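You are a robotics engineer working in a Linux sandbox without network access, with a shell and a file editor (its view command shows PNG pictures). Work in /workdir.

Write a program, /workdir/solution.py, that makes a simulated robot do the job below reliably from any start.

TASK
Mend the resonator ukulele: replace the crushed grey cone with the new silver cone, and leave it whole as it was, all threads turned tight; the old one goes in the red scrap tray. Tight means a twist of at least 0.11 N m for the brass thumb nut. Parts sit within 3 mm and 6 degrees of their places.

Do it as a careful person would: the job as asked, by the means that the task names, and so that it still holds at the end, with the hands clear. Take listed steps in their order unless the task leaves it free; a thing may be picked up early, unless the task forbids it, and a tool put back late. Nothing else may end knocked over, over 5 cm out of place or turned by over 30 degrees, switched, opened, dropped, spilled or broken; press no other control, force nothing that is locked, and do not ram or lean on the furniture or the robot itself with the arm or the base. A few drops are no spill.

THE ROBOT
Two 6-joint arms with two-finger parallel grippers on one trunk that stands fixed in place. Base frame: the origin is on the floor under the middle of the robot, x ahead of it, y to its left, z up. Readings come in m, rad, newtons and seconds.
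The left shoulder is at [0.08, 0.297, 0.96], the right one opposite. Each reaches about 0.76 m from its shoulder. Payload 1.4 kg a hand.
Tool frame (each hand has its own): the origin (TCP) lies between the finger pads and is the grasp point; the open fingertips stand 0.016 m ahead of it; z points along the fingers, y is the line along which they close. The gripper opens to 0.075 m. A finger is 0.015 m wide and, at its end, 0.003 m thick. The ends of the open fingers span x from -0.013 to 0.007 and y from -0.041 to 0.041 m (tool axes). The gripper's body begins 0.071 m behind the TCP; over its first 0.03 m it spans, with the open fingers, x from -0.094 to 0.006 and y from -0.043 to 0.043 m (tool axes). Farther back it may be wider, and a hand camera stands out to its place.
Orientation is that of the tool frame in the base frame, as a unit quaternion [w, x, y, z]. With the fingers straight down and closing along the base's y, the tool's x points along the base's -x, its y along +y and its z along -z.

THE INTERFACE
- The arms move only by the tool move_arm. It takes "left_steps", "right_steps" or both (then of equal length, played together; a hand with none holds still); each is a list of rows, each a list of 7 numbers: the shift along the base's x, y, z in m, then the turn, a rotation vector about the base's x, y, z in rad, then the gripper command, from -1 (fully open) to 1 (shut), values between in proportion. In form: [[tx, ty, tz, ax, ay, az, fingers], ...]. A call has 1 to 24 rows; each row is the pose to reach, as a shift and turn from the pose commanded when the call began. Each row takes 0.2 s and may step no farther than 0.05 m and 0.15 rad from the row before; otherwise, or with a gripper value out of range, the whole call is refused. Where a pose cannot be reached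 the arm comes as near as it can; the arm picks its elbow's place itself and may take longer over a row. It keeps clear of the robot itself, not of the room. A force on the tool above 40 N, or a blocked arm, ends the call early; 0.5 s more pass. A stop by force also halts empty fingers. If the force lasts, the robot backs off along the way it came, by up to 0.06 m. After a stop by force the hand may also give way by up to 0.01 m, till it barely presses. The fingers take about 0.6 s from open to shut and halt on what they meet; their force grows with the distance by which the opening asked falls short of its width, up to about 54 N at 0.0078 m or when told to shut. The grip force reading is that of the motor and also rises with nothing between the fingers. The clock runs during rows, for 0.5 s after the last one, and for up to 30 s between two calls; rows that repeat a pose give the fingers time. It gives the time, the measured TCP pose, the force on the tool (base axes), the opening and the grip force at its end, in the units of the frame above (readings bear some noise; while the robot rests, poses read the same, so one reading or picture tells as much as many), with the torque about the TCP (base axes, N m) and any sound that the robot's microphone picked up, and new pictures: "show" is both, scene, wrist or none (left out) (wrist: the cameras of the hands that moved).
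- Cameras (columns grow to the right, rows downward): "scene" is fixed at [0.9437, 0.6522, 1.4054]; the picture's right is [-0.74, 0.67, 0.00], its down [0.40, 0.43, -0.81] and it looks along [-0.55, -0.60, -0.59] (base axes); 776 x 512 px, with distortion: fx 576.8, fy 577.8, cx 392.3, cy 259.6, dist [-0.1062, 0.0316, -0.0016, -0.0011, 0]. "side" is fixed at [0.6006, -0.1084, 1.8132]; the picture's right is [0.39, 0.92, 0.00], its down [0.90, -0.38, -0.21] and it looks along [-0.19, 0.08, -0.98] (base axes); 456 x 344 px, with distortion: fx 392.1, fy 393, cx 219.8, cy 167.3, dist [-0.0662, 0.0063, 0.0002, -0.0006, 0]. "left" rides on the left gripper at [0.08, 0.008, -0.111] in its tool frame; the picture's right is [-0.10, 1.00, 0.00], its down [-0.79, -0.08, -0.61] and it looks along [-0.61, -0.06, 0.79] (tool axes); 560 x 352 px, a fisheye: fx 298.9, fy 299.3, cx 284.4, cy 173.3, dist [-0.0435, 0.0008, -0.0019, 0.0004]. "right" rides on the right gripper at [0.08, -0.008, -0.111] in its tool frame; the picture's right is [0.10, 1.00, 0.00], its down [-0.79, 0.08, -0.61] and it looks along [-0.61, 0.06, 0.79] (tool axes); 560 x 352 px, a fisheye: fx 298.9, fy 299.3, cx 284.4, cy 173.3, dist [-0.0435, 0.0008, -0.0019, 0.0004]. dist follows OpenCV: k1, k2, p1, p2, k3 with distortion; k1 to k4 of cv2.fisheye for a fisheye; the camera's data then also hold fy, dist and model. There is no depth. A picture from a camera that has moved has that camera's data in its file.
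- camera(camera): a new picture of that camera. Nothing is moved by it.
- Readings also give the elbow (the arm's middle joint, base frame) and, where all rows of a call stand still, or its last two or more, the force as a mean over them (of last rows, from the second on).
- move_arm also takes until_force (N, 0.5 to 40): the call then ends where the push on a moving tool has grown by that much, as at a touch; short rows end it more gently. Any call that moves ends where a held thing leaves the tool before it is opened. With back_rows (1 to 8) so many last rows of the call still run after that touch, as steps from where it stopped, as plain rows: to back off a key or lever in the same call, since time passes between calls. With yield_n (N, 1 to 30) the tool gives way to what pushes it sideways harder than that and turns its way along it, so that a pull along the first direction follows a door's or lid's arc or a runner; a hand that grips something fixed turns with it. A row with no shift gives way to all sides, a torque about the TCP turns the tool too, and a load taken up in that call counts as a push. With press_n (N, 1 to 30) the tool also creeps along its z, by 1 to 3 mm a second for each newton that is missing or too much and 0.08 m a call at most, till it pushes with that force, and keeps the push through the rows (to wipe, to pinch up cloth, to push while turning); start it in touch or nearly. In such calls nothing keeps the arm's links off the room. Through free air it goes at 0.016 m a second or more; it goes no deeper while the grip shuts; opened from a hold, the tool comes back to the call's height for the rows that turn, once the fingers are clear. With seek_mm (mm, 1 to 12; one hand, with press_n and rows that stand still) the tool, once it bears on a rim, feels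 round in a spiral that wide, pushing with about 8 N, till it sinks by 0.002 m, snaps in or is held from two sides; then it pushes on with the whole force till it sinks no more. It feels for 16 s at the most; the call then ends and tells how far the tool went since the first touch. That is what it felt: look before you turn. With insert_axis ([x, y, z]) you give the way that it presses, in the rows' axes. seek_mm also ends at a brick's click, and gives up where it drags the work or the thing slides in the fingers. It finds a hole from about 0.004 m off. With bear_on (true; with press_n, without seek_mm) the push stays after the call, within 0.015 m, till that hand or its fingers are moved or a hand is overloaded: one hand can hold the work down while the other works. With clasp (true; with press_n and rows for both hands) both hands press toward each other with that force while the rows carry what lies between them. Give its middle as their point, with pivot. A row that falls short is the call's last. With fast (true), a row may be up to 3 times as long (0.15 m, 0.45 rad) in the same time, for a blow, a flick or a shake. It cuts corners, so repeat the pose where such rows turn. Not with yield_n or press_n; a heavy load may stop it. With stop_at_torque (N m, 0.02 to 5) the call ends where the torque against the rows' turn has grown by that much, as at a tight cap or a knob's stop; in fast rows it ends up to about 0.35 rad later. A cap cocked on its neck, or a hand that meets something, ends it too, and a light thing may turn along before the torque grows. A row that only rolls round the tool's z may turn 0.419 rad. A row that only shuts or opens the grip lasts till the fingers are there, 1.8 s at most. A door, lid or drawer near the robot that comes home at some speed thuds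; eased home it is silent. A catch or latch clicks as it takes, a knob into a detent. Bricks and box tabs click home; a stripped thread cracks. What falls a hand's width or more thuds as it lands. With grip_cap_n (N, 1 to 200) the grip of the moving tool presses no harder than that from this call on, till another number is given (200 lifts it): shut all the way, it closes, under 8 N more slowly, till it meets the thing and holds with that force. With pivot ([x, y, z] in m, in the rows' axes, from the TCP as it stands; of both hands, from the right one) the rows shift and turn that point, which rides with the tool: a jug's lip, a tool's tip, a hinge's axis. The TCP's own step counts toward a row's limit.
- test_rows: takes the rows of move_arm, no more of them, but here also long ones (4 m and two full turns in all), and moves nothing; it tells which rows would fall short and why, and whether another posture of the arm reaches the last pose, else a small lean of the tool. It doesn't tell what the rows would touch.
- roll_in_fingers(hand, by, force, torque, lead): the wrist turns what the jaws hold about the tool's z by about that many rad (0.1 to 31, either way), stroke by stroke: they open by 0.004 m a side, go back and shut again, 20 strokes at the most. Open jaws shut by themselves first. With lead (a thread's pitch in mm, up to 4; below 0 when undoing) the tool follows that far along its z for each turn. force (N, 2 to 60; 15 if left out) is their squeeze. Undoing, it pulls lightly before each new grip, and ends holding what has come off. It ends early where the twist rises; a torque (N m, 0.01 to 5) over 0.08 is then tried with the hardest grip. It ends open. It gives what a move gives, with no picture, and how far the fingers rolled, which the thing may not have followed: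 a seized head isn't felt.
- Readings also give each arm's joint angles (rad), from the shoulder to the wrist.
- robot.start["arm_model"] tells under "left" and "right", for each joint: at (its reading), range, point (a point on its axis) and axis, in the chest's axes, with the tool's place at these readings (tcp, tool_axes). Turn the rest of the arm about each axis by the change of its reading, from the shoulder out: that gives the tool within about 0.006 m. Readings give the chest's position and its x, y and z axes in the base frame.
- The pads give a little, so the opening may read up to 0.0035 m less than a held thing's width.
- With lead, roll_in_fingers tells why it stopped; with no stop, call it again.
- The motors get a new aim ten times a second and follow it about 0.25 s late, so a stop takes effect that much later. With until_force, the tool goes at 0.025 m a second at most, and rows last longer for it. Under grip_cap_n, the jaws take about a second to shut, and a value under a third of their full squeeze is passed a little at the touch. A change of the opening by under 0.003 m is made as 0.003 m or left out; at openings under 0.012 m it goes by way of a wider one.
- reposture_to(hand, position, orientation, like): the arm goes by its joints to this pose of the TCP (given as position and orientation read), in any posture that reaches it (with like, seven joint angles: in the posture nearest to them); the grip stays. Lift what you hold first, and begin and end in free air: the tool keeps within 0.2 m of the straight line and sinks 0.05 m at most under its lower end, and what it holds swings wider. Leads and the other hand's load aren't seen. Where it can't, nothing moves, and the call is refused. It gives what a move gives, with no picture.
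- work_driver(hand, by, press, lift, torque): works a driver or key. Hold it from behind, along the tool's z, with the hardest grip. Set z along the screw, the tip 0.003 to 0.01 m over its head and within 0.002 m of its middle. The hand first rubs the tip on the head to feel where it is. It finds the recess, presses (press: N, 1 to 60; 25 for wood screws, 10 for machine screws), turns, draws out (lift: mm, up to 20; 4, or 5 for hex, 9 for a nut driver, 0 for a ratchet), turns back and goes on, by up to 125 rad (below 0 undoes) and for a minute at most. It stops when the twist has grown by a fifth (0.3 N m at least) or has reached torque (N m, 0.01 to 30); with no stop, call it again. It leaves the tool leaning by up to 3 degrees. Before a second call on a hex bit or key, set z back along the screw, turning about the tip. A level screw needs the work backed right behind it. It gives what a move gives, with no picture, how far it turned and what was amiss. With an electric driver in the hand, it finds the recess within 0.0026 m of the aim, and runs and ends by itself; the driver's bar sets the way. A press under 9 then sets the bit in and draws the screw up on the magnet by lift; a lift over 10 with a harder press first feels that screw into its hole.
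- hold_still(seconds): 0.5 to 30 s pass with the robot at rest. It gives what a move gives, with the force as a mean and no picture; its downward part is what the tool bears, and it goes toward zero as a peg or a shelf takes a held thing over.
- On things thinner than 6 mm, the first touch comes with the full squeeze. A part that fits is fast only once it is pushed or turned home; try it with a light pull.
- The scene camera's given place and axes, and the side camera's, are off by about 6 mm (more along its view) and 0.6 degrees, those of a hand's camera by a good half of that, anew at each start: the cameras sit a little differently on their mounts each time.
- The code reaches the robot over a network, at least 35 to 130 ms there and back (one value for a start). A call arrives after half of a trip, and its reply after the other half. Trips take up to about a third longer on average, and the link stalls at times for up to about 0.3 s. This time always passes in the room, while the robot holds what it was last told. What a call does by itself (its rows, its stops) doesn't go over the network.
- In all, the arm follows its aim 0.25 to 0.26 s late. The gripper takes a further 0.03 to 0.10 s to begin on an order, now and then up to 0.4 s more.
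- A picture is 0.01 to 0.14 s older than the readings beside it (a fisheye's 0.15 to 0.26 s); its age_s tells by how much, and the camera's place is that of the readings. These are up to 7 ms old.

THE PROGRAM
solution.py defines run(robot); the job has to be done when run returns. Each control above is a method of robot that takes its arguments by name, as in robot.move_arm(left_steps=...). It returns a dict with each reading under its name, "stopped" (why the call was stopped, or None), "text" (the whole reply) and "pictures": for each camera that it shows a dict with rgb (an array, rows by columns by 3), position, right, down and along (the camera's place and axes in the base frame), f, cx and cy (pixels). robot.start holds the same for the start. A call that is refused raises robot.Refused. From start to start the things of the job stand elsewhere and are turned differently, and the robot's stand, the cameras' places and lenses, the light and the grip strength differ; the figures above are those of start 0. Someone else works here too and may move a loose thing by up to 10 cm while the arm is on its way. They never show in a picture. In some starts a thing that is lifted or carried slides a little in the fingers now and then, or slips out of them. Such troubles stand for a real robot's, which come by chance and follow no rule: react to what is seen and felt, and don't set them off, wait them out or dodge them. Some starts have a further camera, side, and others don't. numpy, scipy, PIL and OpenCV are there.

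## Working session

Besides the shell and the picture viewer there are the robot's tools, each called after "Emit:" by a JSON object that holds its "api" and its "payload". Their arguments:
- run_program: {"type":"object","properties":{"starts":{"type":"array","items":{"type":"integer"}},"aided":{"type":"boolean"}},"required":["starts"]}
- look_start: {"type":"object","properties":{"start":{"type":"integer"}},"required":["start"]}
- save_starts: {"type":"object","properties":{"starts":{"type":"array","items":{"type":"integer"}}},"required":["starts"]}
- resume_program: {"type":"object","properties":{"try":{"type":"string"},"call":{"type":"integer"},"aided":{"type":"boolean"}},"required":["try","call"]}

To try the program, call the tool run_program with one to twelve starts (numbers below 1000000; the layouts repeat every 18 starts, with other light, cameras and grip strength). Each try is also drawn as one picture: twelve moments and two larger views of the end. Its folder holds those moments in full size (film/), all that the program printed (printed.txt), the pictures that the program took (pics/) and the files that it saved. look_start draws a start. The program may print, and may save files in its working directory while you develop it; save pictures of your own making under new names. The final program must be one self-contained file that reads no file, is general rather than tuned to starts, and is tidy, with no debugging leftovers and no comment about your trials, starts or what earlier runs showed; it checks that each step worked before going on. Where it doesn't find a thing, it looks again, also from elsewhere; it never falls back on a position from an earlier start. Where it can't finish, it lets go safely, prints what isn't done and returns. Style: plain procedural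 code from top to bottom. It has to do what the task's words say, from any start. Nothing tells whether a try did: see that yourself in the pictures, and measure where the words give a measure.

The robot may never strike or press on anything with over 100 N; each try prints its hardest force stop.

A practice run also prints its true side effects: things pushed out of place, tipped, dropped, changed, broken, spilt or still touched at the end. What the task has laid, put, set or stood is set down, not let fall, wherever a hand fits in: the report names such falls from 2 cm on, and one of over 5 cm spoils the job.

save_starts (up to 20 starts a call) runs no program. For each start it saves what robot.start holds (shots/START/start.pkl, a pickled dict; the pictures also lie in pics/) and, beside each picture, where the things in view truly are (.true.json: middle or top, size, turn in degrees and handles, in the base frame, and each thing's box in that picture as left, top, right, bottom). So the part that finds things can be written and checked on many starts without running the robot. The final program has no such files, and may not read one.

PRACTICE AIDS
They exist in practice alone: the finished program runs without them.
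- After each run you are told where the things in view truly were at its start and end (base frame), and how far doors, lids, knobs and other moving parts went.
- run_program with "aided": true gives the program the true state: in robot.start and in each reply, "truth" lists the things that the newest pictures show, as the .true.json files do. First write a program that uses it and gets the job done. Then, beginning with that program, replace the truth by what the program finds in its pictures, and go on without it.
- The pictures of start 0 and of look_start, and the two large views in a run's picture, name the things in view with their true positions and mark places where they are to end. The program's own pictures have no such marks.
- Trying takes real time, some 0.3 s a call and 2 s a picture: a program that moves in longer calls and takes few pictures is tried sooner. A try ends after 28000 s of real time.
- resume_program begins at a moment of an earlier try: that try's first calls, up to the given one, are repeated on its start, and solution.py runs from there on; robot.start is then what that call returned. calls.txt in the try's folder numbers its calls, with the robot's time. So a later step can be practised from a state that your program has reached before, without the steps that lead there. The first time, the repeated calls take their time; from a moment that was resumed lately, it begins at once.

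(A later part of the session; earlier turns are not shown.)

```bash
cd /workdir && cat src/f_things.py src/g_room.py
```

```text
# ---------------------------------------------------------------- the things, and looking for them

def make_thing(name, outline, hull, period=0, **more):
    """Something to be found; period is the turn, in degrees, after which it looks the same (0: any turn)."""
    return SimpleNamespace(name=name, outline=outline, hull=hull, period=period * DEG, pose=None, seated=False,
                           radius=norm(hull[0][:, :2], axis=1).max(), **more)


def make_part(name, outline, hull, grip, width, seat, depth, period=0):
    """A thing to be carried. In millimetres: how high it is gripped, how wide it is there, where it sits
    in the body's frame, and how far above that seat it meets its stud, pin or well."""
    return make_thing(name, outline, hull, period, grip=grip * MM, width=width * MM, depth=depth * MM,
                      shut=max(0, width - 8) * MM, seat=level(*np.array(seat) * MM))


def make_job(robot):
    job = SimpleNamespace(robot=robot, left=make_arm(robot, 'left'), right=make_arm(robot, 'right'), kept=None)
    job.body = make_thing('body', COVERED_BODY, BODY_HULL, 360)
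    job.tray = make_thing('tray', TRAY, TRAY_HULL, 90)
    job.nuts = [make_part('thumb nut', NUT, mound(8, 8, 9), 2, 16, (x, y, 7), 3) for x, y in STUDS]
    job.plate = make_part('cover plate', PLATE, mound(94.5, 45, 28.5), 19, 20, (0, 0, 0), 10, 360)
    job.bridge = make_part('bridge', BRIDGE, mound(22, 20, 16), 9.5, 4, (0, 0, 7), 6, 180)
    job.old_cone = make_part('crushed cone', CRUSHED_CONE, mound(75.5, 13, 33), 22.5, 24, (0, 0, -24), 24)
    job.new_cone = make_part('new cone', CONE, mound(75.5, 13, 33), 22.5, 24, (0, 0, -24), 24)
    for nut in job.nuts:
        nut.bias = None
    job.parts = [*job.nuts, job.plate, job.bridge, job.old_cone, job.new_cone]
    for part in job.parts:
        part.seated = part is not job.new_cone
    return job


def place(job, thing, pose):
    """Note where a thing is; the seated parts go with the body."""
    thing.pose = pose
    for part in job.parts:
        if part.seated and job.body.pose is not None:
            part.pose = job.body.pose @ part.seat


def loose_things(job):
    return [thing for thing in (job.body, job.tray, *job.parts) if thing.pose is not None and not thing.seated]


def hide_others(job, view, thing, height):
    """Leave the other things out of a view, but not one on which a thing at this height would lie."""
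    for other in loose_things(job):
        under = other is job.body and height > DECK - 30 * MM or other is job.tray and thing is job.old_cone
        if other is not thing and not under:
            hide(view, apply(other.pose, np.vstack(other.hull)))
    return view


def outline_of(job, thing):
    return OPEN_BODY if thing is job.body and not job.plate.seated else thing.outline


def turns_of(thing, span=2 * np.pi):
    """Turns to try; their step divides that of the plate's rings of holes, so no hole is favoured over the next."""
    count = int(min(thing.period, span) / (6 * DEG))
    return np.outer(np.arange(-count, count + 1) * 3 * DEG, UP)


def slants_of(part):
    """Turns about level axes, as far as a fallen part may lean."""
    return [UP * 0] + [part.topple * k / 3 * np.array([np.cos(angle), np.sin(angle), 0])
                       for k in (1, 2, 3) for angle in np.arange(6 * k) * np.pi / (3 * k)]


def sight(job, arm, thing, reach=0.02):
    """Whether the newest picture shows a thing within reach of where it was last; its pose is then renewed."""
    if arm.load:
        arm.load.pose = true_pose(arm) @ arm.held
    outline, last = outline_of(job, thing), level(*thing.pose[:3, 3], yaw_of(thing.pose))
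    view = hide_others(job, hand_view(arm), thing, last[2, 3])
    spread = freedom(3, min(2, thing.radius / 0.012), 0.4, 2)
    searches = [(0, ()), (0.02, turns_of(thing, 0.25)), (reach, turns_of(thing))][:2 + (reach > 0.02)]
    guesses = (search(view, outline, last, span, turns, max(0.7 * MM, span / 90))[0][1] if span else last
               for span, turns in searches)
    found = best_of(fit(view, outline, guess, spread) for guess in guesses)
    note('sight', thing.name, round(found.share, 2), found.hits, pose=found.pose, was=last)
    if found.share < (0.6 if thing.period else 0.45) or found.hits < 16:
        return False
    if thing.name.endswith('cone') and fit(view, HUB, found.pose, freedom(1, 1, 0.1, 0.1), (2, 2)).hits < 6:
        return False  # a rim without a hub is the ledge of the empty well
    place(job, thing, found.pose)
    return True


def look_pose(arm, point, swing=0.0, tilt=10 * DEG, height=CRUISE):
    """A pose from which the hand's camera sees a point, as near as can be to this swing from the bearing and tilt."""
    outward = norm(point[:2] - arm.pivots[0, :2]) > 0.3
    for k in range(9):
        lean = tilt + 5 * DEG * k if outward else min(tilt, 10 * DEG)
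        turn = swing * 0.8 ** k if outward else swing + np.copysign(10 * DEG * k, swing)
        tool = hand_pose(point, bearing(arm, point) + turn, lean, TIP + UP * (height - point[2]) / np.cos(lean))
        if in_reach(arm, tool):
            return tool
    raise Trouble('a place is too far off to be looked at')


def fixed_views(job):
    names = [name for name in ('scene', 'side') if name in job.robot.start['pictures']]
    pictures = [job.robot.camera(camera=name)['pictures'][name] for name in names]
    return [make_view(picture, camera_pose(picture)) for picture in pictures]


def table_views(arm):
    """Pictures of all the table that the arm can reach, taken from above and from both sides."""
    views, side = [], 1 if arm.side == 'left' else -1
    arm.opening = 0.075
    for angle, swing in ((15, 95), (-15, 95), (-45, 95), (-30, -95), (0, -95), (30, -95)):
        place = arm.pivots[0] + rot(UP * side * angle * DEG) @ [0.41, 0, 0]
        tools = [hand_pose(np.r_[place[:2], z], side * (angle + swing) * DEG, 0, TIP) for z in (0.92, 0.9, 0.88)]
        travel(arm, next((tool for tool in tools if in_reach(arm, tool)), tools[-1]), look=True)
        views.append(hand_view(arm))
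    return views


def likely_poses(job, views, thing, heights):
    """Where on the table the views suggest a thing to be, the likeliest first."""
    outline = np.vstack([SIDES, outline_of(job, thing)[::2]]) if thing is job.body else thing.outline
    cell, found = np.clip(thing.radius / 12, 1.5 * MM, 3 * MM), []
    for view in views:
        for height in heights:
            masked = hide_others(job, SimpleNamespace(**{**vars(view), 'clear': view.clear.copy()}), thing, height)
            found += search(masked, outline, level(0.45, 0.1, height), 0.45, turns_of(thing), cell, 3)
    poses = []
    for score, pose in sorted(found, key=lambda pair: -pair[0]):
        reached = thing is job.tray or thing is job.old_cone or norm(pose[:2, 3] - job.left.pivots[0, :2]) < 0.7
        if reached and pose[0, 3] > BEAM_FRONT and all(norm((pose - other)[:3, 3]) > 0.03 for other in poses):
            if len(poses) < 2: note('likely', thing.name, round(score, 2), pose=pose)
            poses.append(pose)
    return poses[:4]


def locate(job, arm, thing, swing=0.0, tilt=10 * DEG):
    """Find a thing with the hand's camera: where it was last, else near there, else anywhere on the table."""
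    def found_at(pose):
        thing.pose = pose
        for height in (CRUISE, CRUISE + 0.08):
            try:
                travel(arm, look_pose(arm, thing.pose[:3, 3], swing, tilt, height), look=True)
            except Trouble:
                continue
            if sight(job, arm, thing, 0.13):
                return True
        return False

    if thing.pose is not None and found_at(thing.pose):
        return
    heights = [DECK] if thing is job.body else [TABLE] if thing is job.tray else [TABLE, DECK + 2 * MM]
    thing.pose = None
    park(arm)
    for take_views in (lambda: fixed_views(job), lambda: table_views(arm)):
        if any(found_at(pose) for pose in likely_poses(job, take_views(), thing, heights)):
            return
        thing.pose = None
    raise Trouble(f'the {thing.name} is nowhere to be seen')


def calibrate(job, arm):
    """Learn the arm's errors from pictures of the body taken in different postures."""
    body, sightings = job.body, []
    stances = [(0, 10, 120), (-95, 10, 80), (-35, 30, 70), (0, 5, 70), (35, 30, 70), (95, 10, 80)]
    for swing, tilt, height in stances * 2:
        try:
            travel(arm, look_pose(arm, body.pose[:3, 3], swing * DEG, tilt * DEG, DECK + height * MM), look=True)
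        except Trouble:
            continue
        view, outline = hand_view(arm), outline_of(job, body)
        searches = [(0.04, turns, rise) for rise in (0, -0.012, 0.012) for turns in ([UP * 0], turns_of(body, 0.25))]
        searches = searches * bool(sightings) + [(0.13, turns_of(body), rise) for rise in (0, -0.012, 0.012)]
        guesses = (search(view, np.vstack([outline, SIDES]), raised(body.pose, rise), reach, turns,
                          max(MM, reach / 90))[0][1] for reach, turns, rise in searches)
        found = best_of(fit(view, outline, guess, freedom(10, 10, 3, 3), (6, 4, 3, 2, 2)) for guess in guesses)
        if found.share < 0.7 or found.hits < 60:
            note('calibrate: no body', round(found.share, 2), found.hits)
            if sightings:
                continue
            break
        sightings.append((arm.angles, arm.read, inv(true_pose(arm)) @ found.pose, found.doubt))
        pose, misfit = calibrate_arm(arm, sightings)
        note('calibrate', round(found.share, 2), found.hits, round(misfit, 2), (found.doubt * [1e3, 1e3, 1e3, 57, 57, 57]).round(1), pose=pose)
        if misfit > 2:
            sightings = sightings[-1:]
            pose, _ = calibrate_arm(arm, sightings)
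        place(job, body, pose)
        if len(sightings) == len(stances):
            arm.ready = True
            break
    return arm.ready


def prepare_arm(job, arm):
    """Find the hand camera's place on its mount and the body on the table, and calibrate the arm by them."""
    park(arm)
    for _ in range(3):
        follow(arm, [aimed_pose(arm)], look=True)
        arm.mount, share = calibrate_mount(arm, arm.reply['pictures'][arm.side])
        note('mount', round(share, 2), pose=inv(arm.given_mount) @ arm.mount)
        if share > 0.6:
            break
        travel(arm, level(0.04, 0, 0) @ aimed_pose(arm))
    else:
        raise Trouble('the hand camera does not show the fingers')
    if job.body.pose is not None and calibrate(job, arm):
        return
    for take_views in (lambda: fixed_views(job), lambda: table_views(arm)):
        for job.body.pose in likely_poses(job, take_views(), job.body, [DECK]):
            if calibrate(job, arm):
                return
    raise Trouble('the ukulele is nowhere to be seen')


# ---------------------------------------------------------------- free room on the table, and choosing grips

CELL, HALF, MAP_MIDDLE = 4 * MM, 150, np.array([0.45, 0.1, TABLE])
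MAP_X, MAP_Y = np.meshgrid(*(MAP_MIDDLE[k] + np.arange(-HALF, HALF + 1) * CELL for k in (0, 1)))
TILTS = np.array([10, 15, 5, 0, 20, 25, 30, 35, 40, 44, 48, 52, 56, 60]) * DEG
SWINGS = np.array([0, -20, 20, -40, 40, -60, 60, -75, 75, -90, 90]) * DEG


def cells(points):
    return np.clip(((points[:, :2] - MAP_MIDDLE[:2]) / CELL).round().astype(np.int32) + HALF, 0, 2 * HALF)


def footprint(points, margin=0.0):
    """The map's cells under a convex thing, and those within margin of it."""
    outside = np.ones(MAP_X.shape, np.uint8)
    cv2.fillConvexPoly(outside, cv2.convexHull(cells(points)), 0)
    return room_in(outside) <= margin


def room_in(free):
    return cv2.distanceTransform(np.uint8(free), cv2.DIST_L2, cv2.DIST_MASK_PRECISE) * CELL


def tint_of(view):
    r, g, b = np.moveaxis(np.log(cv2.GaussianBlur(view.rgb, (0, 0), 1.0) + 10), -1, 0)
    return np.stack([g - r, g - b], -1)


def mat_in(job, view):
    """The map's cells that a view shows, and those in which it shows the green mat."""
    green = np.float32(norm(tint_of(view) - job.tint, axis=-1) < 0.1)
    shown, green = top_down(view, [view.clear, green], MAP_MIDDLE, HALF, CELL)
    shown = (shown > 0.99) & (np.hypot(MAP_X - view.pose[0, 3], MAP_Y - view.pose[1, 3]) < 0.6)
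    return shown, shown & (green > 0.6)


def map_table(job, views):
    """Note where the mat is bare, where it is bare but for tape, and where other things lie on it."""
    tints = np.vstack([tint_of(view)[view.clear > 0] for view in views])
    job.tint = np.median(tints[(abs(tints - (0.25, 0.2)) < (0.18, 0.22)).all(1) & (tints.sum(1) > 0.22)], 0)
    job.mat = np.any([mat_in(job, hide_others(job, view, None, TABLE))[1] for view in views], 0)
    job.mat = cv2.medianBlur(np.uint8(job.mat), 3) > 0
    job.flat = room_in(room_in(~job.mat) <= 14 * MM) > 14 * MM
    wide = room_in(job.flat) > 12 * MM
    table = footprint(np.c_[MAP_X[wide], MAP_Y[wide]])
    job.clutter = table & ~job.flat
    job.flat |= np.roll(job.flat, -12, axis=1) & ~table  # the plate may stand a little over the front edge
    for thing in loose_things(job):
        job.clutter &= ~footprint(apply(thing.pose, thing.hull[0]), 20 * MM)


def height_map(job, part):
    """How high the things other than a part stand over each cell of the map."""
    heights = np.where(MAP_X < BEAM_FRONT, BEAM_TOP, TABLE + 35 * MM * job.clutter)
    for other in (job.body, job.tray, *job.parts):
        if other is not part and other.pose is not None:
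            foot, top = (apply(other.pose, points) for points in other.hull)
            for points, z in ((foot, (foot[:, 2].mean() + top[:, 2].max()) / 2), (top, top[:, 2].max())):
                heights = np.maximum(heights, z * footprint(points))
    if not job.plate.seated:
        heights[footprint(apply(job.body.pose, job.new_cone.hull[0]))] = DECK
    return cv2.dilate(heights, np.ones((3, 3)))


def free_spots(job, arm, part):
    """Places on the table where a part can wait, the best first."""
    free = (job.flat if part is job.plate else job.mat) & (MAP_X > BEAM_FRONT + 15 * MM)
    taken = [(thing, thing.pose) for thing in loose_things(job) if thing is not part]
    if part is not job.plate and job.kept is not None:
        taken.append((job.plate, job.kept))
    for thing, pose in taken:
        free &= ~footprint(apply(pose, thing.hull[0]), 8 * MM)
    room = room_in(free) - part.radius
    far = np.hypot(MAP_X - arm.pivots[0, 0], MAP_Y - arm.pivots[0, 1])
    way = np.hypot(MAP_X - part.pose[0, 3], MAP_Y - part.pose[1, 3])
    cost = 0.2 * way + np.maximum(0, far - 0.46) + np.maximum(0, 0.3 - far) - 2 * np.minimum(room, 0.02)
    least = 0 if part is job.plate else 8 * MM
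    cost[(room <= least) | (far > 0.69)] = np.inf
    spots = []
    while len(spots) < 60 and np.isfinite(cost.min()):
        best = np.unravel_index(cost.argmin(), cost.shape)
        spots.append(level(MAP_X[best], MAP_Y[best], TABLE))
        cost[np.hypot(MAP_X - MAP_X[best], MAP_Y - MAP_Y[best]) < 15 * MM] = np.inf
    return spots


def check_spot(job, arm, part, spot):
    """Make sure by the newest picture that nothing has been put on a place since the map was made."""
    view = hide_others(job, hand_view(arm), None, TABLE)
    shown, green = mat_in(job, view)
    area = footprint(apply(spot, part.hull[0]), 0 if part is job.plate else 8 * MM)
    shown &= area & (room_in(job.mat) > CELL)
    note('spot', part.name, shown.sum(), 'of', area.sum(), 'green', (shown & green).sum())
    if (shown & ~green).sum() > 0.2 * area.sum():
        job.mat[area] = job.flat[area] = False
        raise Trouble(f'the place for the {part.name} is taken')


def clears(arm, tool, gap, heights, spare=1):
    """Whether the hand above its fingertips, and its camera, stay over the heights."""
    gripper = np.array([(x, y, -56) for x in (6, -44, -94) for y in (-45, 0, 45)]) * MM
    camera = apply(arm.mount, np.array([(x, y, 0) for x in (-20, 0, 20) for y in (-20, 20)]) * MM)
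    points = apply(tool, np.vstack([*finger_blocks(gap)[2:4], gripper, camera]))
    column, row = cells(points).T
    return (points[:, 2] > heights[row, column] + 5 * MM * spare).all()


def in_view(arm, tool, heights, spare):
    """Whether nothing stands between the hand's camera and its fingertips."""
    line = np.linspace(apply(tool, TIP), (tool @ arm.mount)[:3, 3], 12)[3:]
    column, row = cells(line).T
    return (line[:, 2] > heights[row, column] + (24 * spare - 12) * MM).all()


def usable(arm, tool, part, heights, spare=1):
    if part.radius < 0.03 and apply(tool, TIP)[2] < TABLE + 0.02 and not in_view(arm, tool, heights, spare):
        return False
    return clears(arm, tool, part.width + 12 * MM, heights, spare) and \
        in_reach(arm, tool, spare) and in_reach(arm, at_cruise(tool), spare)


def grip_pose(part, heading, tilt):
    return pinch_pose(apply(part.pose, UP * part.grip), heading, tilt)


def squared_to(part, heading):
    """A part's pose once fingers with this heading have shut on it: its y axis lies along them."""
    yaw = heading + np.pi / 2
    if part.period and abs(wrap(yaw - yaw_of(part.pose))) > np.pi / 2:
        yaw += np.pi
    return level(*part.pose[:3, 3], yaw)


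def placing(arm, part, held, goal, keyed, heights, spare=1):
    """The goal, turned as suits the arm unless it is keyed; None if the hand cannot put the part there."""
    ahead = bearing(arm, goal[:3, 3]) - heading_of(goal @ inv(held))
    for turn in np.arange(0, 6, part.period) if keyed else ahead + SWINGS:
        turned = goal @ level(0, 0, 0, turn)
        if usable(arm, turned @ inv(held), part, heights, spare):
            return turned
    return None


def choose_grip(job, arm, part, goals, keyed=False, tilts=TILTS):
    """The heading and tilt with which a part can be both taken and put at the first goal that allows any."""
    heights, ahead = height_map(job, part), bearing(arm, part.pose[:3, 3])
    swings = wrap(yaw_of(part.pose) - ahead + np.array([-np.pi, np.pi]) / 2) if part.period else SWINGS
    for spare in (1, 0.5, 0):
        grips = []
        for tilt in tilts:
            for heading in ahead + np.array(sorted(swings, key=abs)):
                if usable(arm, grip_pose(part, heading, tilt), part, heights, spare):
                    grips.append((heading, tilt, inv(grip_pose(part, heading, tilt)) @ squared_to(part, heading)))
                    if not part.period:
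                        break
        for goal in goals:
            for heading, tilt, held in grips:
                if placing(arm, part, held, goal, keyed, heights, spare) is not None:
                    note('grip', arm.side, part.name, 'swing', round(wrap(heading - ahead) / DEG), 'tilt', round(tilt / DEG), 'spare', spare, pose=goal)
                    return SimpleNamespace(heading=heading, tilt=tilt, goal=goal, spare=spare)
    raise Trouble(f'the {part.name} cannot be taken where it is to go')
```

```bash
cd /workdir && cat src/h_carry.py src/i_nuts.py
```

```text
# ---------------------------------------------------------------- taking and putting

def holds(arm):
    return arm.load is not None and arm.gap > arm.load.shut + 1.2 * MM


def measure_load(arm):
    """Renew how the load sits in the fingers, where it may have slid; whether the newest picture told that."""
    part, tool = arm.load, true_pose(arm)
    if not holds(arm):
        raise Trouble(f'the {part.name} slipped from the fingers')
    view = hand_view(arm, hide_fingers=part.outline is not NUT)
    rise = 0.05 * MM if part.outline is NUT else min(2 * MM, part.radius / 20)
    spread = np.array([0.5 * MM, 2 * MM, rise, 2 * DEG, 0.5 * DEG, 0.7 * DEG])
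    slides = [level(*TIP) @ twist(np.r_[x * MM, 0, z * MM, 0, pitch * DEG, 0]) @ level(*-TIP)
              for pitch in (0, -7, 7, -15, 15)[:1 if part.outline is NUT else 5] for z in (0, 4) for x in (0, -4, 4)]
    found = best_of(fit(view, part.outline, tool @ slide @ arm.held, spread) for slide in slides)
    note('held', part.name, round(found.share, 2), found.hits, pose=found.pose, was=tool @ arm.held)
    if found.share > 0.45:
        arm.held = inv(tool) @ found.pose
    part.pose = tool @ arm.held
    return found.share > 0.45


def hover(job, arm, part, heading, tilt):
    """Bring the open fingers a little over a part and see afresh where it is."""
    arm.opening = part.width + 12 * MM
    tool = raised(grip_pose(part, heading, tilt), 25 * MM)
    near = norm((aimed_pose(arm) - tool)[:2, 3]) < 12 * MM
    (move if near else travel)(arm, tool, look=True)
    if not sight(job, arm, job.body if part.seated else part):
        raise Trouble(f'the {part.name} is no longer where it was')


def draw_clear(job, arm):
    """Slide the load away from what lies against it, bearing down so that a rag caught on its rim stays on the mat.

    Where the room for that is short, the stroke begins nearer to the rag. Gives the shift that the load has made.
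    """
    part, tool, heights = arm.load, aimed_pose(arm), height_map(job, arm.load)
    offsets = np.stack([MAP_X, MAP_Y], -1)[job.clutter] - part.pose[:2, 3]
    near = offsets[norm(offsets, axis=1) < part.radius + 0.04]
    if len(near) < 10:
        return np.eye(4)
    away, rim = -np.r_[np.median(near, 0), 0] / norm(np.median(near, 0)), apply(part.pose, part.hull[0])
    taken = (heights > TABLE) & (MAP_X > BEAM_FRONT + 2 * CELL) & ~footprint(rim, CELL)
    for room in (0.04, 0.03, 0.02, 0.01):
        end = level(*away * room)
        if not (taken & footprint(apply(end, rim))).any() and clears(arm, end @ tool, part.width, heights, 0):
            break
    start, sink = level(*away * (room - 0.04)) @ tool, 1.5 * MM
    note('draw clear', len(near), away.round(2), room)
    if room < 0.04:
        follow(arm, [raised(pose, 6 * MM) for pose in (tool, tool, start, start)])
    for gone in np.array([0, 0, 0, 0, 8, 16, 24, 32, 40, 44]) * MM:
        move(arm, level(*away * gone - UP * sink) @ start, 4 * MM)
        sink = min(7 * MM, sink + np.clip((4 - arm.reply[arm.side + '_ft_force'][2]) * 0.3, -1.5, 1.2) * MM)
    return end


def pick(job, arm, part, heading, tilt):
    """Take a part, lift it clear of what it stood on, and check that it came and came alone."""
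    yaw = yaw_of(part.pose)
    hover(job, arm, part, heading, tilt)
    if part.period:
        heading += wrap(yaw_of(part.pose) - yaw)
    tool = grip_pose(part, heading, tilt)
    settle(arm, tool)
    set_fingers(arm, part.shut)
    arm.load, arm.held, arm.came_from = part, inv(true_pose(arm)) @ squared_to(part, heading), tool
    arm.held[1, 3] = 0
    note('shut', part.name, arm.gap, arm.reply[arm.side + '_finger_force'], pose=true_pose(arm), was=tool)
    if not holds(arm):
        arm.load = None
        raise Trouble(f'the fingers missed the {part.name}')
    was_seated, part.seated = part.seated, False
    if part is job.new_cone and part.pose[2, 3] < TABLE + 15 * MM:
        tool = arm.came_from = draw_clear(job, arm) @ tool
    move(arm, raised(tool, 2 * part.depth + 5 * MM if was_seated else 15 * MM), 6 * MM, look=True)
    truth(part.name)
    if was_seated and holds(arm):
        sight(job, arm, job.body)
        note('lifted', pose=part.pose, was=job.body.pose @ part.seat)
        if (inv(job.body.pose @ part.seat) @ part.pose)[2, 3] < part.depth + 2 * MM:
            move(arm, tool, 6 * MM)
            arm.load, part.seated = None, True
            raise Trouble(f'the {part.name} is not free')
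    measure_load(arm)
    under_beam = BEAM_FRONT + part.radius + 8 * MM - part.pose[0, 3]
    if under_beam > 0:
        move(arm, level(under_beam, 0, 0) @ aimed_pose(arm), 0.01)


def first_placing(job, arm, goals, keyed=False):
    """The first of the goals at which the hand can put its load, turned as suits it."""
    heights = height_map(job, arm.load)
    for spare in (1, 0.5, 0):
        for goal in goals:
            turned = placing(arm, arm.load, arm.held, goal, keyed, heights, spare)
            if turned is not None:
                return turned
    raise Trouble(f'there is no place in reach for the {arm.load.name}')


def has_moved(job, arm, base):
    """Look past the load, from one side and the other, for a thing that it hides; whether that has been moved."""
    was, tool, shoulder = base.pose, at_cruise(aimed_pose(arm)), level(*arm.pivots[0])
    for turn in np.array([12, -12, 22, -22]) * DEG * (1 if arm.side == 'left' else -1):
        travel(arm, shoulder @ level(0, 0, 0, turn) @ inv(shoulder) @ tool, look=True)
        if sight(job, arm, base, 0.13):
            return norm((base.pose - was)[:2, 3]) > 8 * MM or abs(wrap(yaw_of(base.pose) - yaw_of(was))) > 3 * DEG
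    raise Trouble(f'the {base.name} is no longer where it was')


def bring_over(job, arm, base, seat, keyed=False):
    """Carry the load to just over its seat in the body or the tray; gives the seat, turned as suits the hand."""
    part = arm.load
    for _ in range(3):
        turned = inv(base.pose) @ first_placing(job, arm, [base.pose @ seat], keyed)
        travel(arm, at_cruise(base.pose @ turned @ inv(arm.held)), look=True)
        measured = measure_load(arm)
        if sight(job, arm, base) or not has_moved(job, arm, base):
            break
    else:
        raise Trouble(f'the {base.name} does not stay where it is')
    move(arm, at_cruise(base.pose @ turned @ inv(arm.held)))
    move(arm, raised(base.pose @ turned, part.depth + max(part.depth + 4 * MM, 12 * MM)) @ inv(arm.held), look=True)
    measured |= measure_load(arm)
    if not sight(job, arm, base) and base is job.body:
        raise Trouble('the body is no longer where it was')
    if not measured and base is job.body and part.outline is not NUT:
        raise Trouble(f'the {part.name} sits badly in the fingers')
    return turned


def over_seat(job, arm, seat, height, aside):
    """The tool's pose with the load level over its seat; where that is out of reach, with the load as it hangs."""
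    goal, now = job.body.pose @ seat @ level(aside, 0, height), true_pose(arm)
    tool = goal @ inv(arm.held)
    return tool if in_reach(arm, tool, 0) else level(*(goal - now @ arm.held)[:3, 3]) @ now


def off_seat(job, arm, seat):
    """How the load lies off its seat in the newest picture, as a pose in the seat's frame."""
    if arm.load.outline is not CONE:  # the well's edge would be taken for the cone's
        measure_load(arm)
    sight(job, arm, job.body)
    off = inv(job.body.pose @ seat) @ true_pose(arm) @ arm.held
    note('OFF', arm.reply[arm.side + '_ft_force'], pose=off)
    return off


def stir(arm, goal, off):
    """Bearing lightly on a rim, feel round the goal in shrinking circles, wide enough for the joints' play."""
    force, depth = arm.reply[arm.side + '_ft_force'][2], arm.load.depth
    sink = depth / 3 + max(0, off[2, 3] - depth) if force < 1.5 else max(2.5 - force, -10) * 0.4 * MM
    centre = goal @ level(*-0.7 * off[:2, 3], 0, -yaw_of(off) * bool(arm.load.period)) @ inv(goal) @ aimed_pose(arm)
    sizes, along = np.interp(range(21), [0, 2, 6, 19, 20], [0.4, 1, 1, 0.15, 0]) * MM, rot(UP * heading_of(centre))
    steps = [(4 * size * np.sin(1.05 * k), 6 * size * np.cos(1.05 * k), -min(sink, (k + 1) * MM / 2))
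             for k, size in enumerate(sizes)]
    follow(arm, [level(*along @ step) @ centre for step in steps], look=True)


def press_home(job, arm, seat):
    """Lower the load by sight onto its stud, pin or well, stir it till it drops in, and press it down.

    A nut is first set beside the middle of its stud's top: that tells how far from the camera it truly is.
    """
    part, aside = arm.load, 3 * MM * (arm.load.outline is NUT)
    first, caught = (-5, part.depth - 3 * MM) if part.period else (-3.5, part.depth / 2)
    near = min(part.depth, 6 * MM)
    for _ in range(4):
        for rise in (7, 4, 2.5, first):
            nudge(arm, over_seat(job, arm, seat, part.depth + rise * MM, aside), look=True)
            off = off_seat(job, arm, seat)
        if aside:
            line = (arm.mount - arm.held)[:3, 3]
            arm.held = level(*line * (part.depth - off[2, 3]) / (true_pose(arm)[2, :3] @ line)) @ arm.held
            off = off_seat(job, arm, seat)
        for _ in range(6):
            if off[2, 3] < caught or norm(off[:2, 3]) > 7 * MM:
                break
            stir(arm, job.body.pose @ seat, off)
            off = off_seat(job, arm, seat)
        if off[2, 3] < caught and norm(off[:2, 3]) < near:
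            move(arm, raised(true_pose(arm), -off[2, 3] - 3 * MM), 6 * MM, look=True)
            off = off_seat(job, arm, seat)
            truth(part.name)
            if holds(arm) and off[2, 3] < near / 2 and norm(off[:2, 3]) < near:
                return
        move(arm, raised(true_pose(arm), part.depth + 12 * MM - off[2, 3]), 3 * MM, look=True)
        measure_load(arm)
    raise Trouble(f'the {part.name} does not go into its seat')


def release(arm):
    """Open the fingers, rise a little, and take a picture."""
    part = arm.load
    part.pose = true_pose(arm) @ arm.held
    set_fingers(arm, part.width + 12 * MM)
    arm.load = None
    move(arm, raised(aimed_pose(arm), 35 * MM), 0.015, look=True)
    truth(part.name)


def lower_onto(arm, goal):
    tool = goal @ inv(arm.held)
    follow(arm, [raised(tool, rise * MM) for rise in (20, 8, 2, -2, -4)])
    release(arm)


def set_aside(job, arm):
    """Put the load on a free place on the table."""
    part = arm.load
    spot = first_placing(job, arm, free_spots(job, arm, part))
    travel(arm, raised(spot, 45 * MM) @ inv(arm.held), look=True)
    measure_load(arm)
    check_spot(job, arm, part, spot)
    lower_onto(arm, spot)
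    if not sight(job, arm, part):
        raise Trouble(f'the {part.name} does not lie where it was put')


def fetch(job, arm, part, goals, keyed=False, tilts=TILTS):
    """Find a part and take it with a grip that suits one of the goals."""
    thing = job.body if part.seated else part
    try:
        grip = choose_grip(job, arm, part, goals(), keyed, tilts)
        locate(job, arm, thing, wrap(grip.heading - bearing(arm, part.pose[:3, 3])), min(grip.tilt, 25 * DEG))
    except Trouble:
        locate(job, arm, thing)
    grip = choose_grip(job, arm, part, goals(), keyed, tilts)
    pick(job, arm, part, grip.heading, grip.tilt)


def let_go(job, arm):
    """Leave a hand empty and clear of the work, with whatever it held set down."""
    for _ in range(3):
        if holds(arm):
            with suppress(Trouble):
                set_aside(job, arm)
    if holds(arm):
        with suppress(Trouble):
            travel(arm, arm.came_from)
        release(arm)
    elif arm.load:
        arm.load.pose = level(*(true_pose(arm) @ arm.held)[:2, 3], TABLE, yaw_of(true_pose(arm) @ arm.held))
    arm.load = None
    set_fingers(arm, min(0.075, arm.gap + 10 * MM), grip_cap_n=200)
    park(arm)


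# ---------------------------------------------------------------- turning the thumb nuts

PITCH, NUT_TIGHT, NUT_FREE = 0.8 * MM, 2 * MM, 7 * MM


def stud_pose(job, nut, heading, tilt, height=4 * MM):
    return pinch_pose(apply(job.body.pose, [*nut.seat[:2, 3], height]), heading, tilt)


def swing_step(tilt):
    """Radians a row in a quick stroke: fewer where the wrist goes round a wider circle."""
    return min(0.435, 0.435 * np.sqrt(0.079 / (0.044 + 0.2 * np.sin(tilt))))


def choose_swing(job, arm, nut):
    """The tilt at which strokes round a stud turn its nut fastest, and the headings between which they go."""
    heights, ahead, best = height_map(job, nut), bearing(arm, (job.body.pose @ nut.seat)[:3, 3]), None
    for tilt in np.arange(10, 46, 5) * DEG:
        if not usable(arm, stud_pose(job, nut, ahead, tilt), nut, heights):
            continue
        ends = [ahead, ahead]
        for k, step in enumerate((-4 * DEG, 4 * DEG)):
            while clears(arm, tool := stud_pose(job, nut, ends[k] + step, tilt), 24 * MM, heights) and \
                    in_reach(arm, tool):
                ends[k] += step
        span = ends[1] - ends[0]
        rate = (span - 1.2 * swing_step(tilt)) / (2 * span / swing_step(tilt) + 3) * (1 - tilt / 3)
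        if span > 45 * DEG and (best is None or rate > best.rate):
            best = SimpleNamespace(tilt=tilt, ahead=ahead, low=ends[0], high=ends[1], rate=rate)
    if best is None:
        raise Trouble('a stud is out of reach')
    note('swing', round(best.tilt / DEG), round((best.low - ahead) / DEG), round((best.high - ahead) / DEG))
    return best


def arc(job, nut, swing, start, end, step, height=4 * MM):
    """Poses that turn the hand about a stud's axis."""
    headings = np.linspace(start, end, int(abs(end - start) / step) + 2)[1:]
    return [stud_pose(job, nut, heading, swing.tilt, height) for heading in headings]


def heading_now(arm, swing):
    return swing.ahead + wrap(heading_of(aimed_pose(arm)) - swing.ahead)


def spin(job, arm, nut, swing, height, goal):
    """Turn a nut from one height toward another by quick strokes, for as long as the fingers keep finding it.

    The strokes bear down on the nut, so that a loose one stays on its stud.
    """
    start, end = (swing.low, swing.high) if goal > height else (swing.high, swing.low)
    rise = PITCH * (swing.high - swing.low - 1.2 * swing_step(swing.tilt)) / (2 * np.pi)
    for k, foot in enumerate(np.arange(height, goal, np.copysign(rise, goal - height))):
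        grip = np.interp(foot, [NUT_TIGHT, NUT_FREE], [3.5 * MM, 6.5 * MM])
        back = arc(job, nut, swing, heading_now(arm, swing), start, swing_step(swing.tilt), grip)
        forth = arc(job, nut, swing, start, end, swing_step(swing.tilt), 3.5 * MM)
        squeeze = 8 * MM if goal > height and k == 0 else 12 * MM
        try:
            follow(arm, back + forth, [23 * MM] * len(back) + [squeeze] * len(forth), fast=True)
        except Trouble:
            break
        if not squeeze + 1.2 * MM < arm.gap < 17.5 * MM:
            break
    note('spun', k + 1, arm.gap, arm.reply[arm.side + '_finger_force'], arm.reply[arm.side + '_ft_force'])


def tighten(job, arm, nut, swing):
    """Turn a nut slowly till it twice in a row stops the wrist; whether it did."""
    stops = 0
    for _ in range(int(4 * np.pi / (swing.high - swing.low)) + 2):
        start = min(swing.high, heading_now(arm, swing) + 1.2) if stops else swing.high
        back = arc(job, nut, swing, heading_now(arm, swing), start, swing_step(swing.tilt))
        follow(arm, back, [23 * MM] * len(back), fast=True, grip_cap_n=200)
        follow(arm, back[-1:] * 4, [0.0] * 4, grip_cap_n=35)
        if not 12 * MM < arm.gap < 17.5 * MM:
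            break
        follow(arm, arc(job, nut, swing, start, max(swing.low, start - 3.1), 0.135), stop_at_torque=0.18)
        turned = start - heading_now(arm, swing)
        note('tighten', round(turned, 2), bool(arm.reply['stopped']), arm.gap, arm.reply[arm.side + '_finger_force'])
        stops = stops + 1 if arm.reply['stopped'] and (stops == 0 or turned < 0.7) else int(bool(arm.reply['stopped']))
        if stops == 2:
            break
    set_fingers(arm, 23 * MM, grip_cap_n=200)
    return stops == 2


def nut_height(job, arm, nut):
    """How high a nut's foot stands over the deck in the newest picture; None if its stud is bare."""
    view, seat = hand_view(arm), job.body.pose @ nut.seat
    found = max((fit(view, NUT, raised(seat, rise * MM), freedom(0.3, 4, 0.1, 0.01), (4, 3, 2, 2))
                 for rise in (-5, -2.5, 0)), key=lambda found: found.hits)
    height = (inv(job.body.pose) @ found.pose)[2, 3]
    note('nut height', round(found.share, 2), found.hits, round(height / MM, 1))
    truth('nut', 'body')
    if found.share < 0.45 or not -3 * MM < height < NUT_FREE + 2.5 * MM:
        return None
    if nut.bias is None:  # the first picture shows the nut as it is when tight
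        nut.bias = np.clip(height - NUT_TIGHT, -1.5 * MM, 1.5 * MM)
    return height - nut.bias


def look_at_stud(job, arm, nut, swing):
    """Swing back over a stud with open fingers and measure how high its nut stands."""
    if norm((aimed_pose(arm) - stud_pose(job, nut, heading_now(arm, swing), swing.tilt))[:3, 3]) < 8 * MM:
        back = arc(job, nut, swing, heading_now(arm, swing), swing.ahead, swing_step(swing.tilt))
        follow(arm, back, [23 * MM] * len(back), fast=True)
    hover(job, arm, nut, swing.ahead, swing.tilt)
    height = nut_height(job, arm, nut)
    if height is None:
        nut.seated = False
        raise Trouble('a thumb nut is not on its stud')
    return height


def unscrew(job, arm, nut):
    """Undo a nut till it stands loose on its stud, and lift it off."""
    locate(job, arm, job.body)
    swing = choose_swing(job, arm, nut)
    for batch in range(5):
        height = look_at_stud(job, arm, nut, swing)
        if batch and height > NUT_FREE - (0.3 + 0.4 * batch) * PITCH:
            return pick(job, arm, nut, swing.ahead, swing.tilt)
        settle(arm, stud_pose(job, nut, swing.ahead, swing.tilt))
        spin(job, arm, nut, swing, np.clip(height, NUT_TIGHT, NUT_FREE - PITCH), NUT_FREE + 0.8 * PITCH)
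    raise Trouble('a thumb nut does not come loose')


def screw_on(job, nut):
    """Set a nut on its stud and turn it tight."""
    arm = job.left
    if nut.seated:
        locate(job, arm, job.body)
    swing = choose_swing(job, arm, nut)
    if nut.seated:
        height = look_at_stud(job, arm, nut, swing)
        settle(arm, stud_pose(job, nut, swing.ahead, swing.tilt))
    else:
        fetch(job, arm, nut, lambda: [job.body.pose @ nut.seat], tilts=[swing.tilt, *TILTS])
        press_home(job, arm, bring_over(job, arm, job.body, nut.seat))
        tool = aimed_pose(arm)
        about = level(*(true_pose(arm) @ arm.held)[:3, 3])
        turns = np.linspace(0, max(-1.0, swing.low - heading_now(arm, swing)), 6)[1:]
        follow(arm, [about @ level(0, 0, 0, turn) @ inv(about) @ tool for turn in turns], fast=True)
        set_fingers(arm, 23 * MM)
        arm.load, nut.seated, height = None, True, NUT_FREE - PITCH
        place(job, job.body, job.body.pose)
    for _ in range(3):
        if height > NUT_TIGHT + PITCH:
            spin(job, arm, nut, swing, height, NUT_TIGHT)
        tight = tighten(job, arm, nut, swing)
        height = look_at_stud(job, arm, nut, swing)
        if tight and height < NUT_TIGHT + 2 * PITCH:
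            return
        settle(arm, stud_pose(job, nut, swing.ahead, swing.tilt))
    raise Trouble('a thumb nut does not turn tight')
```

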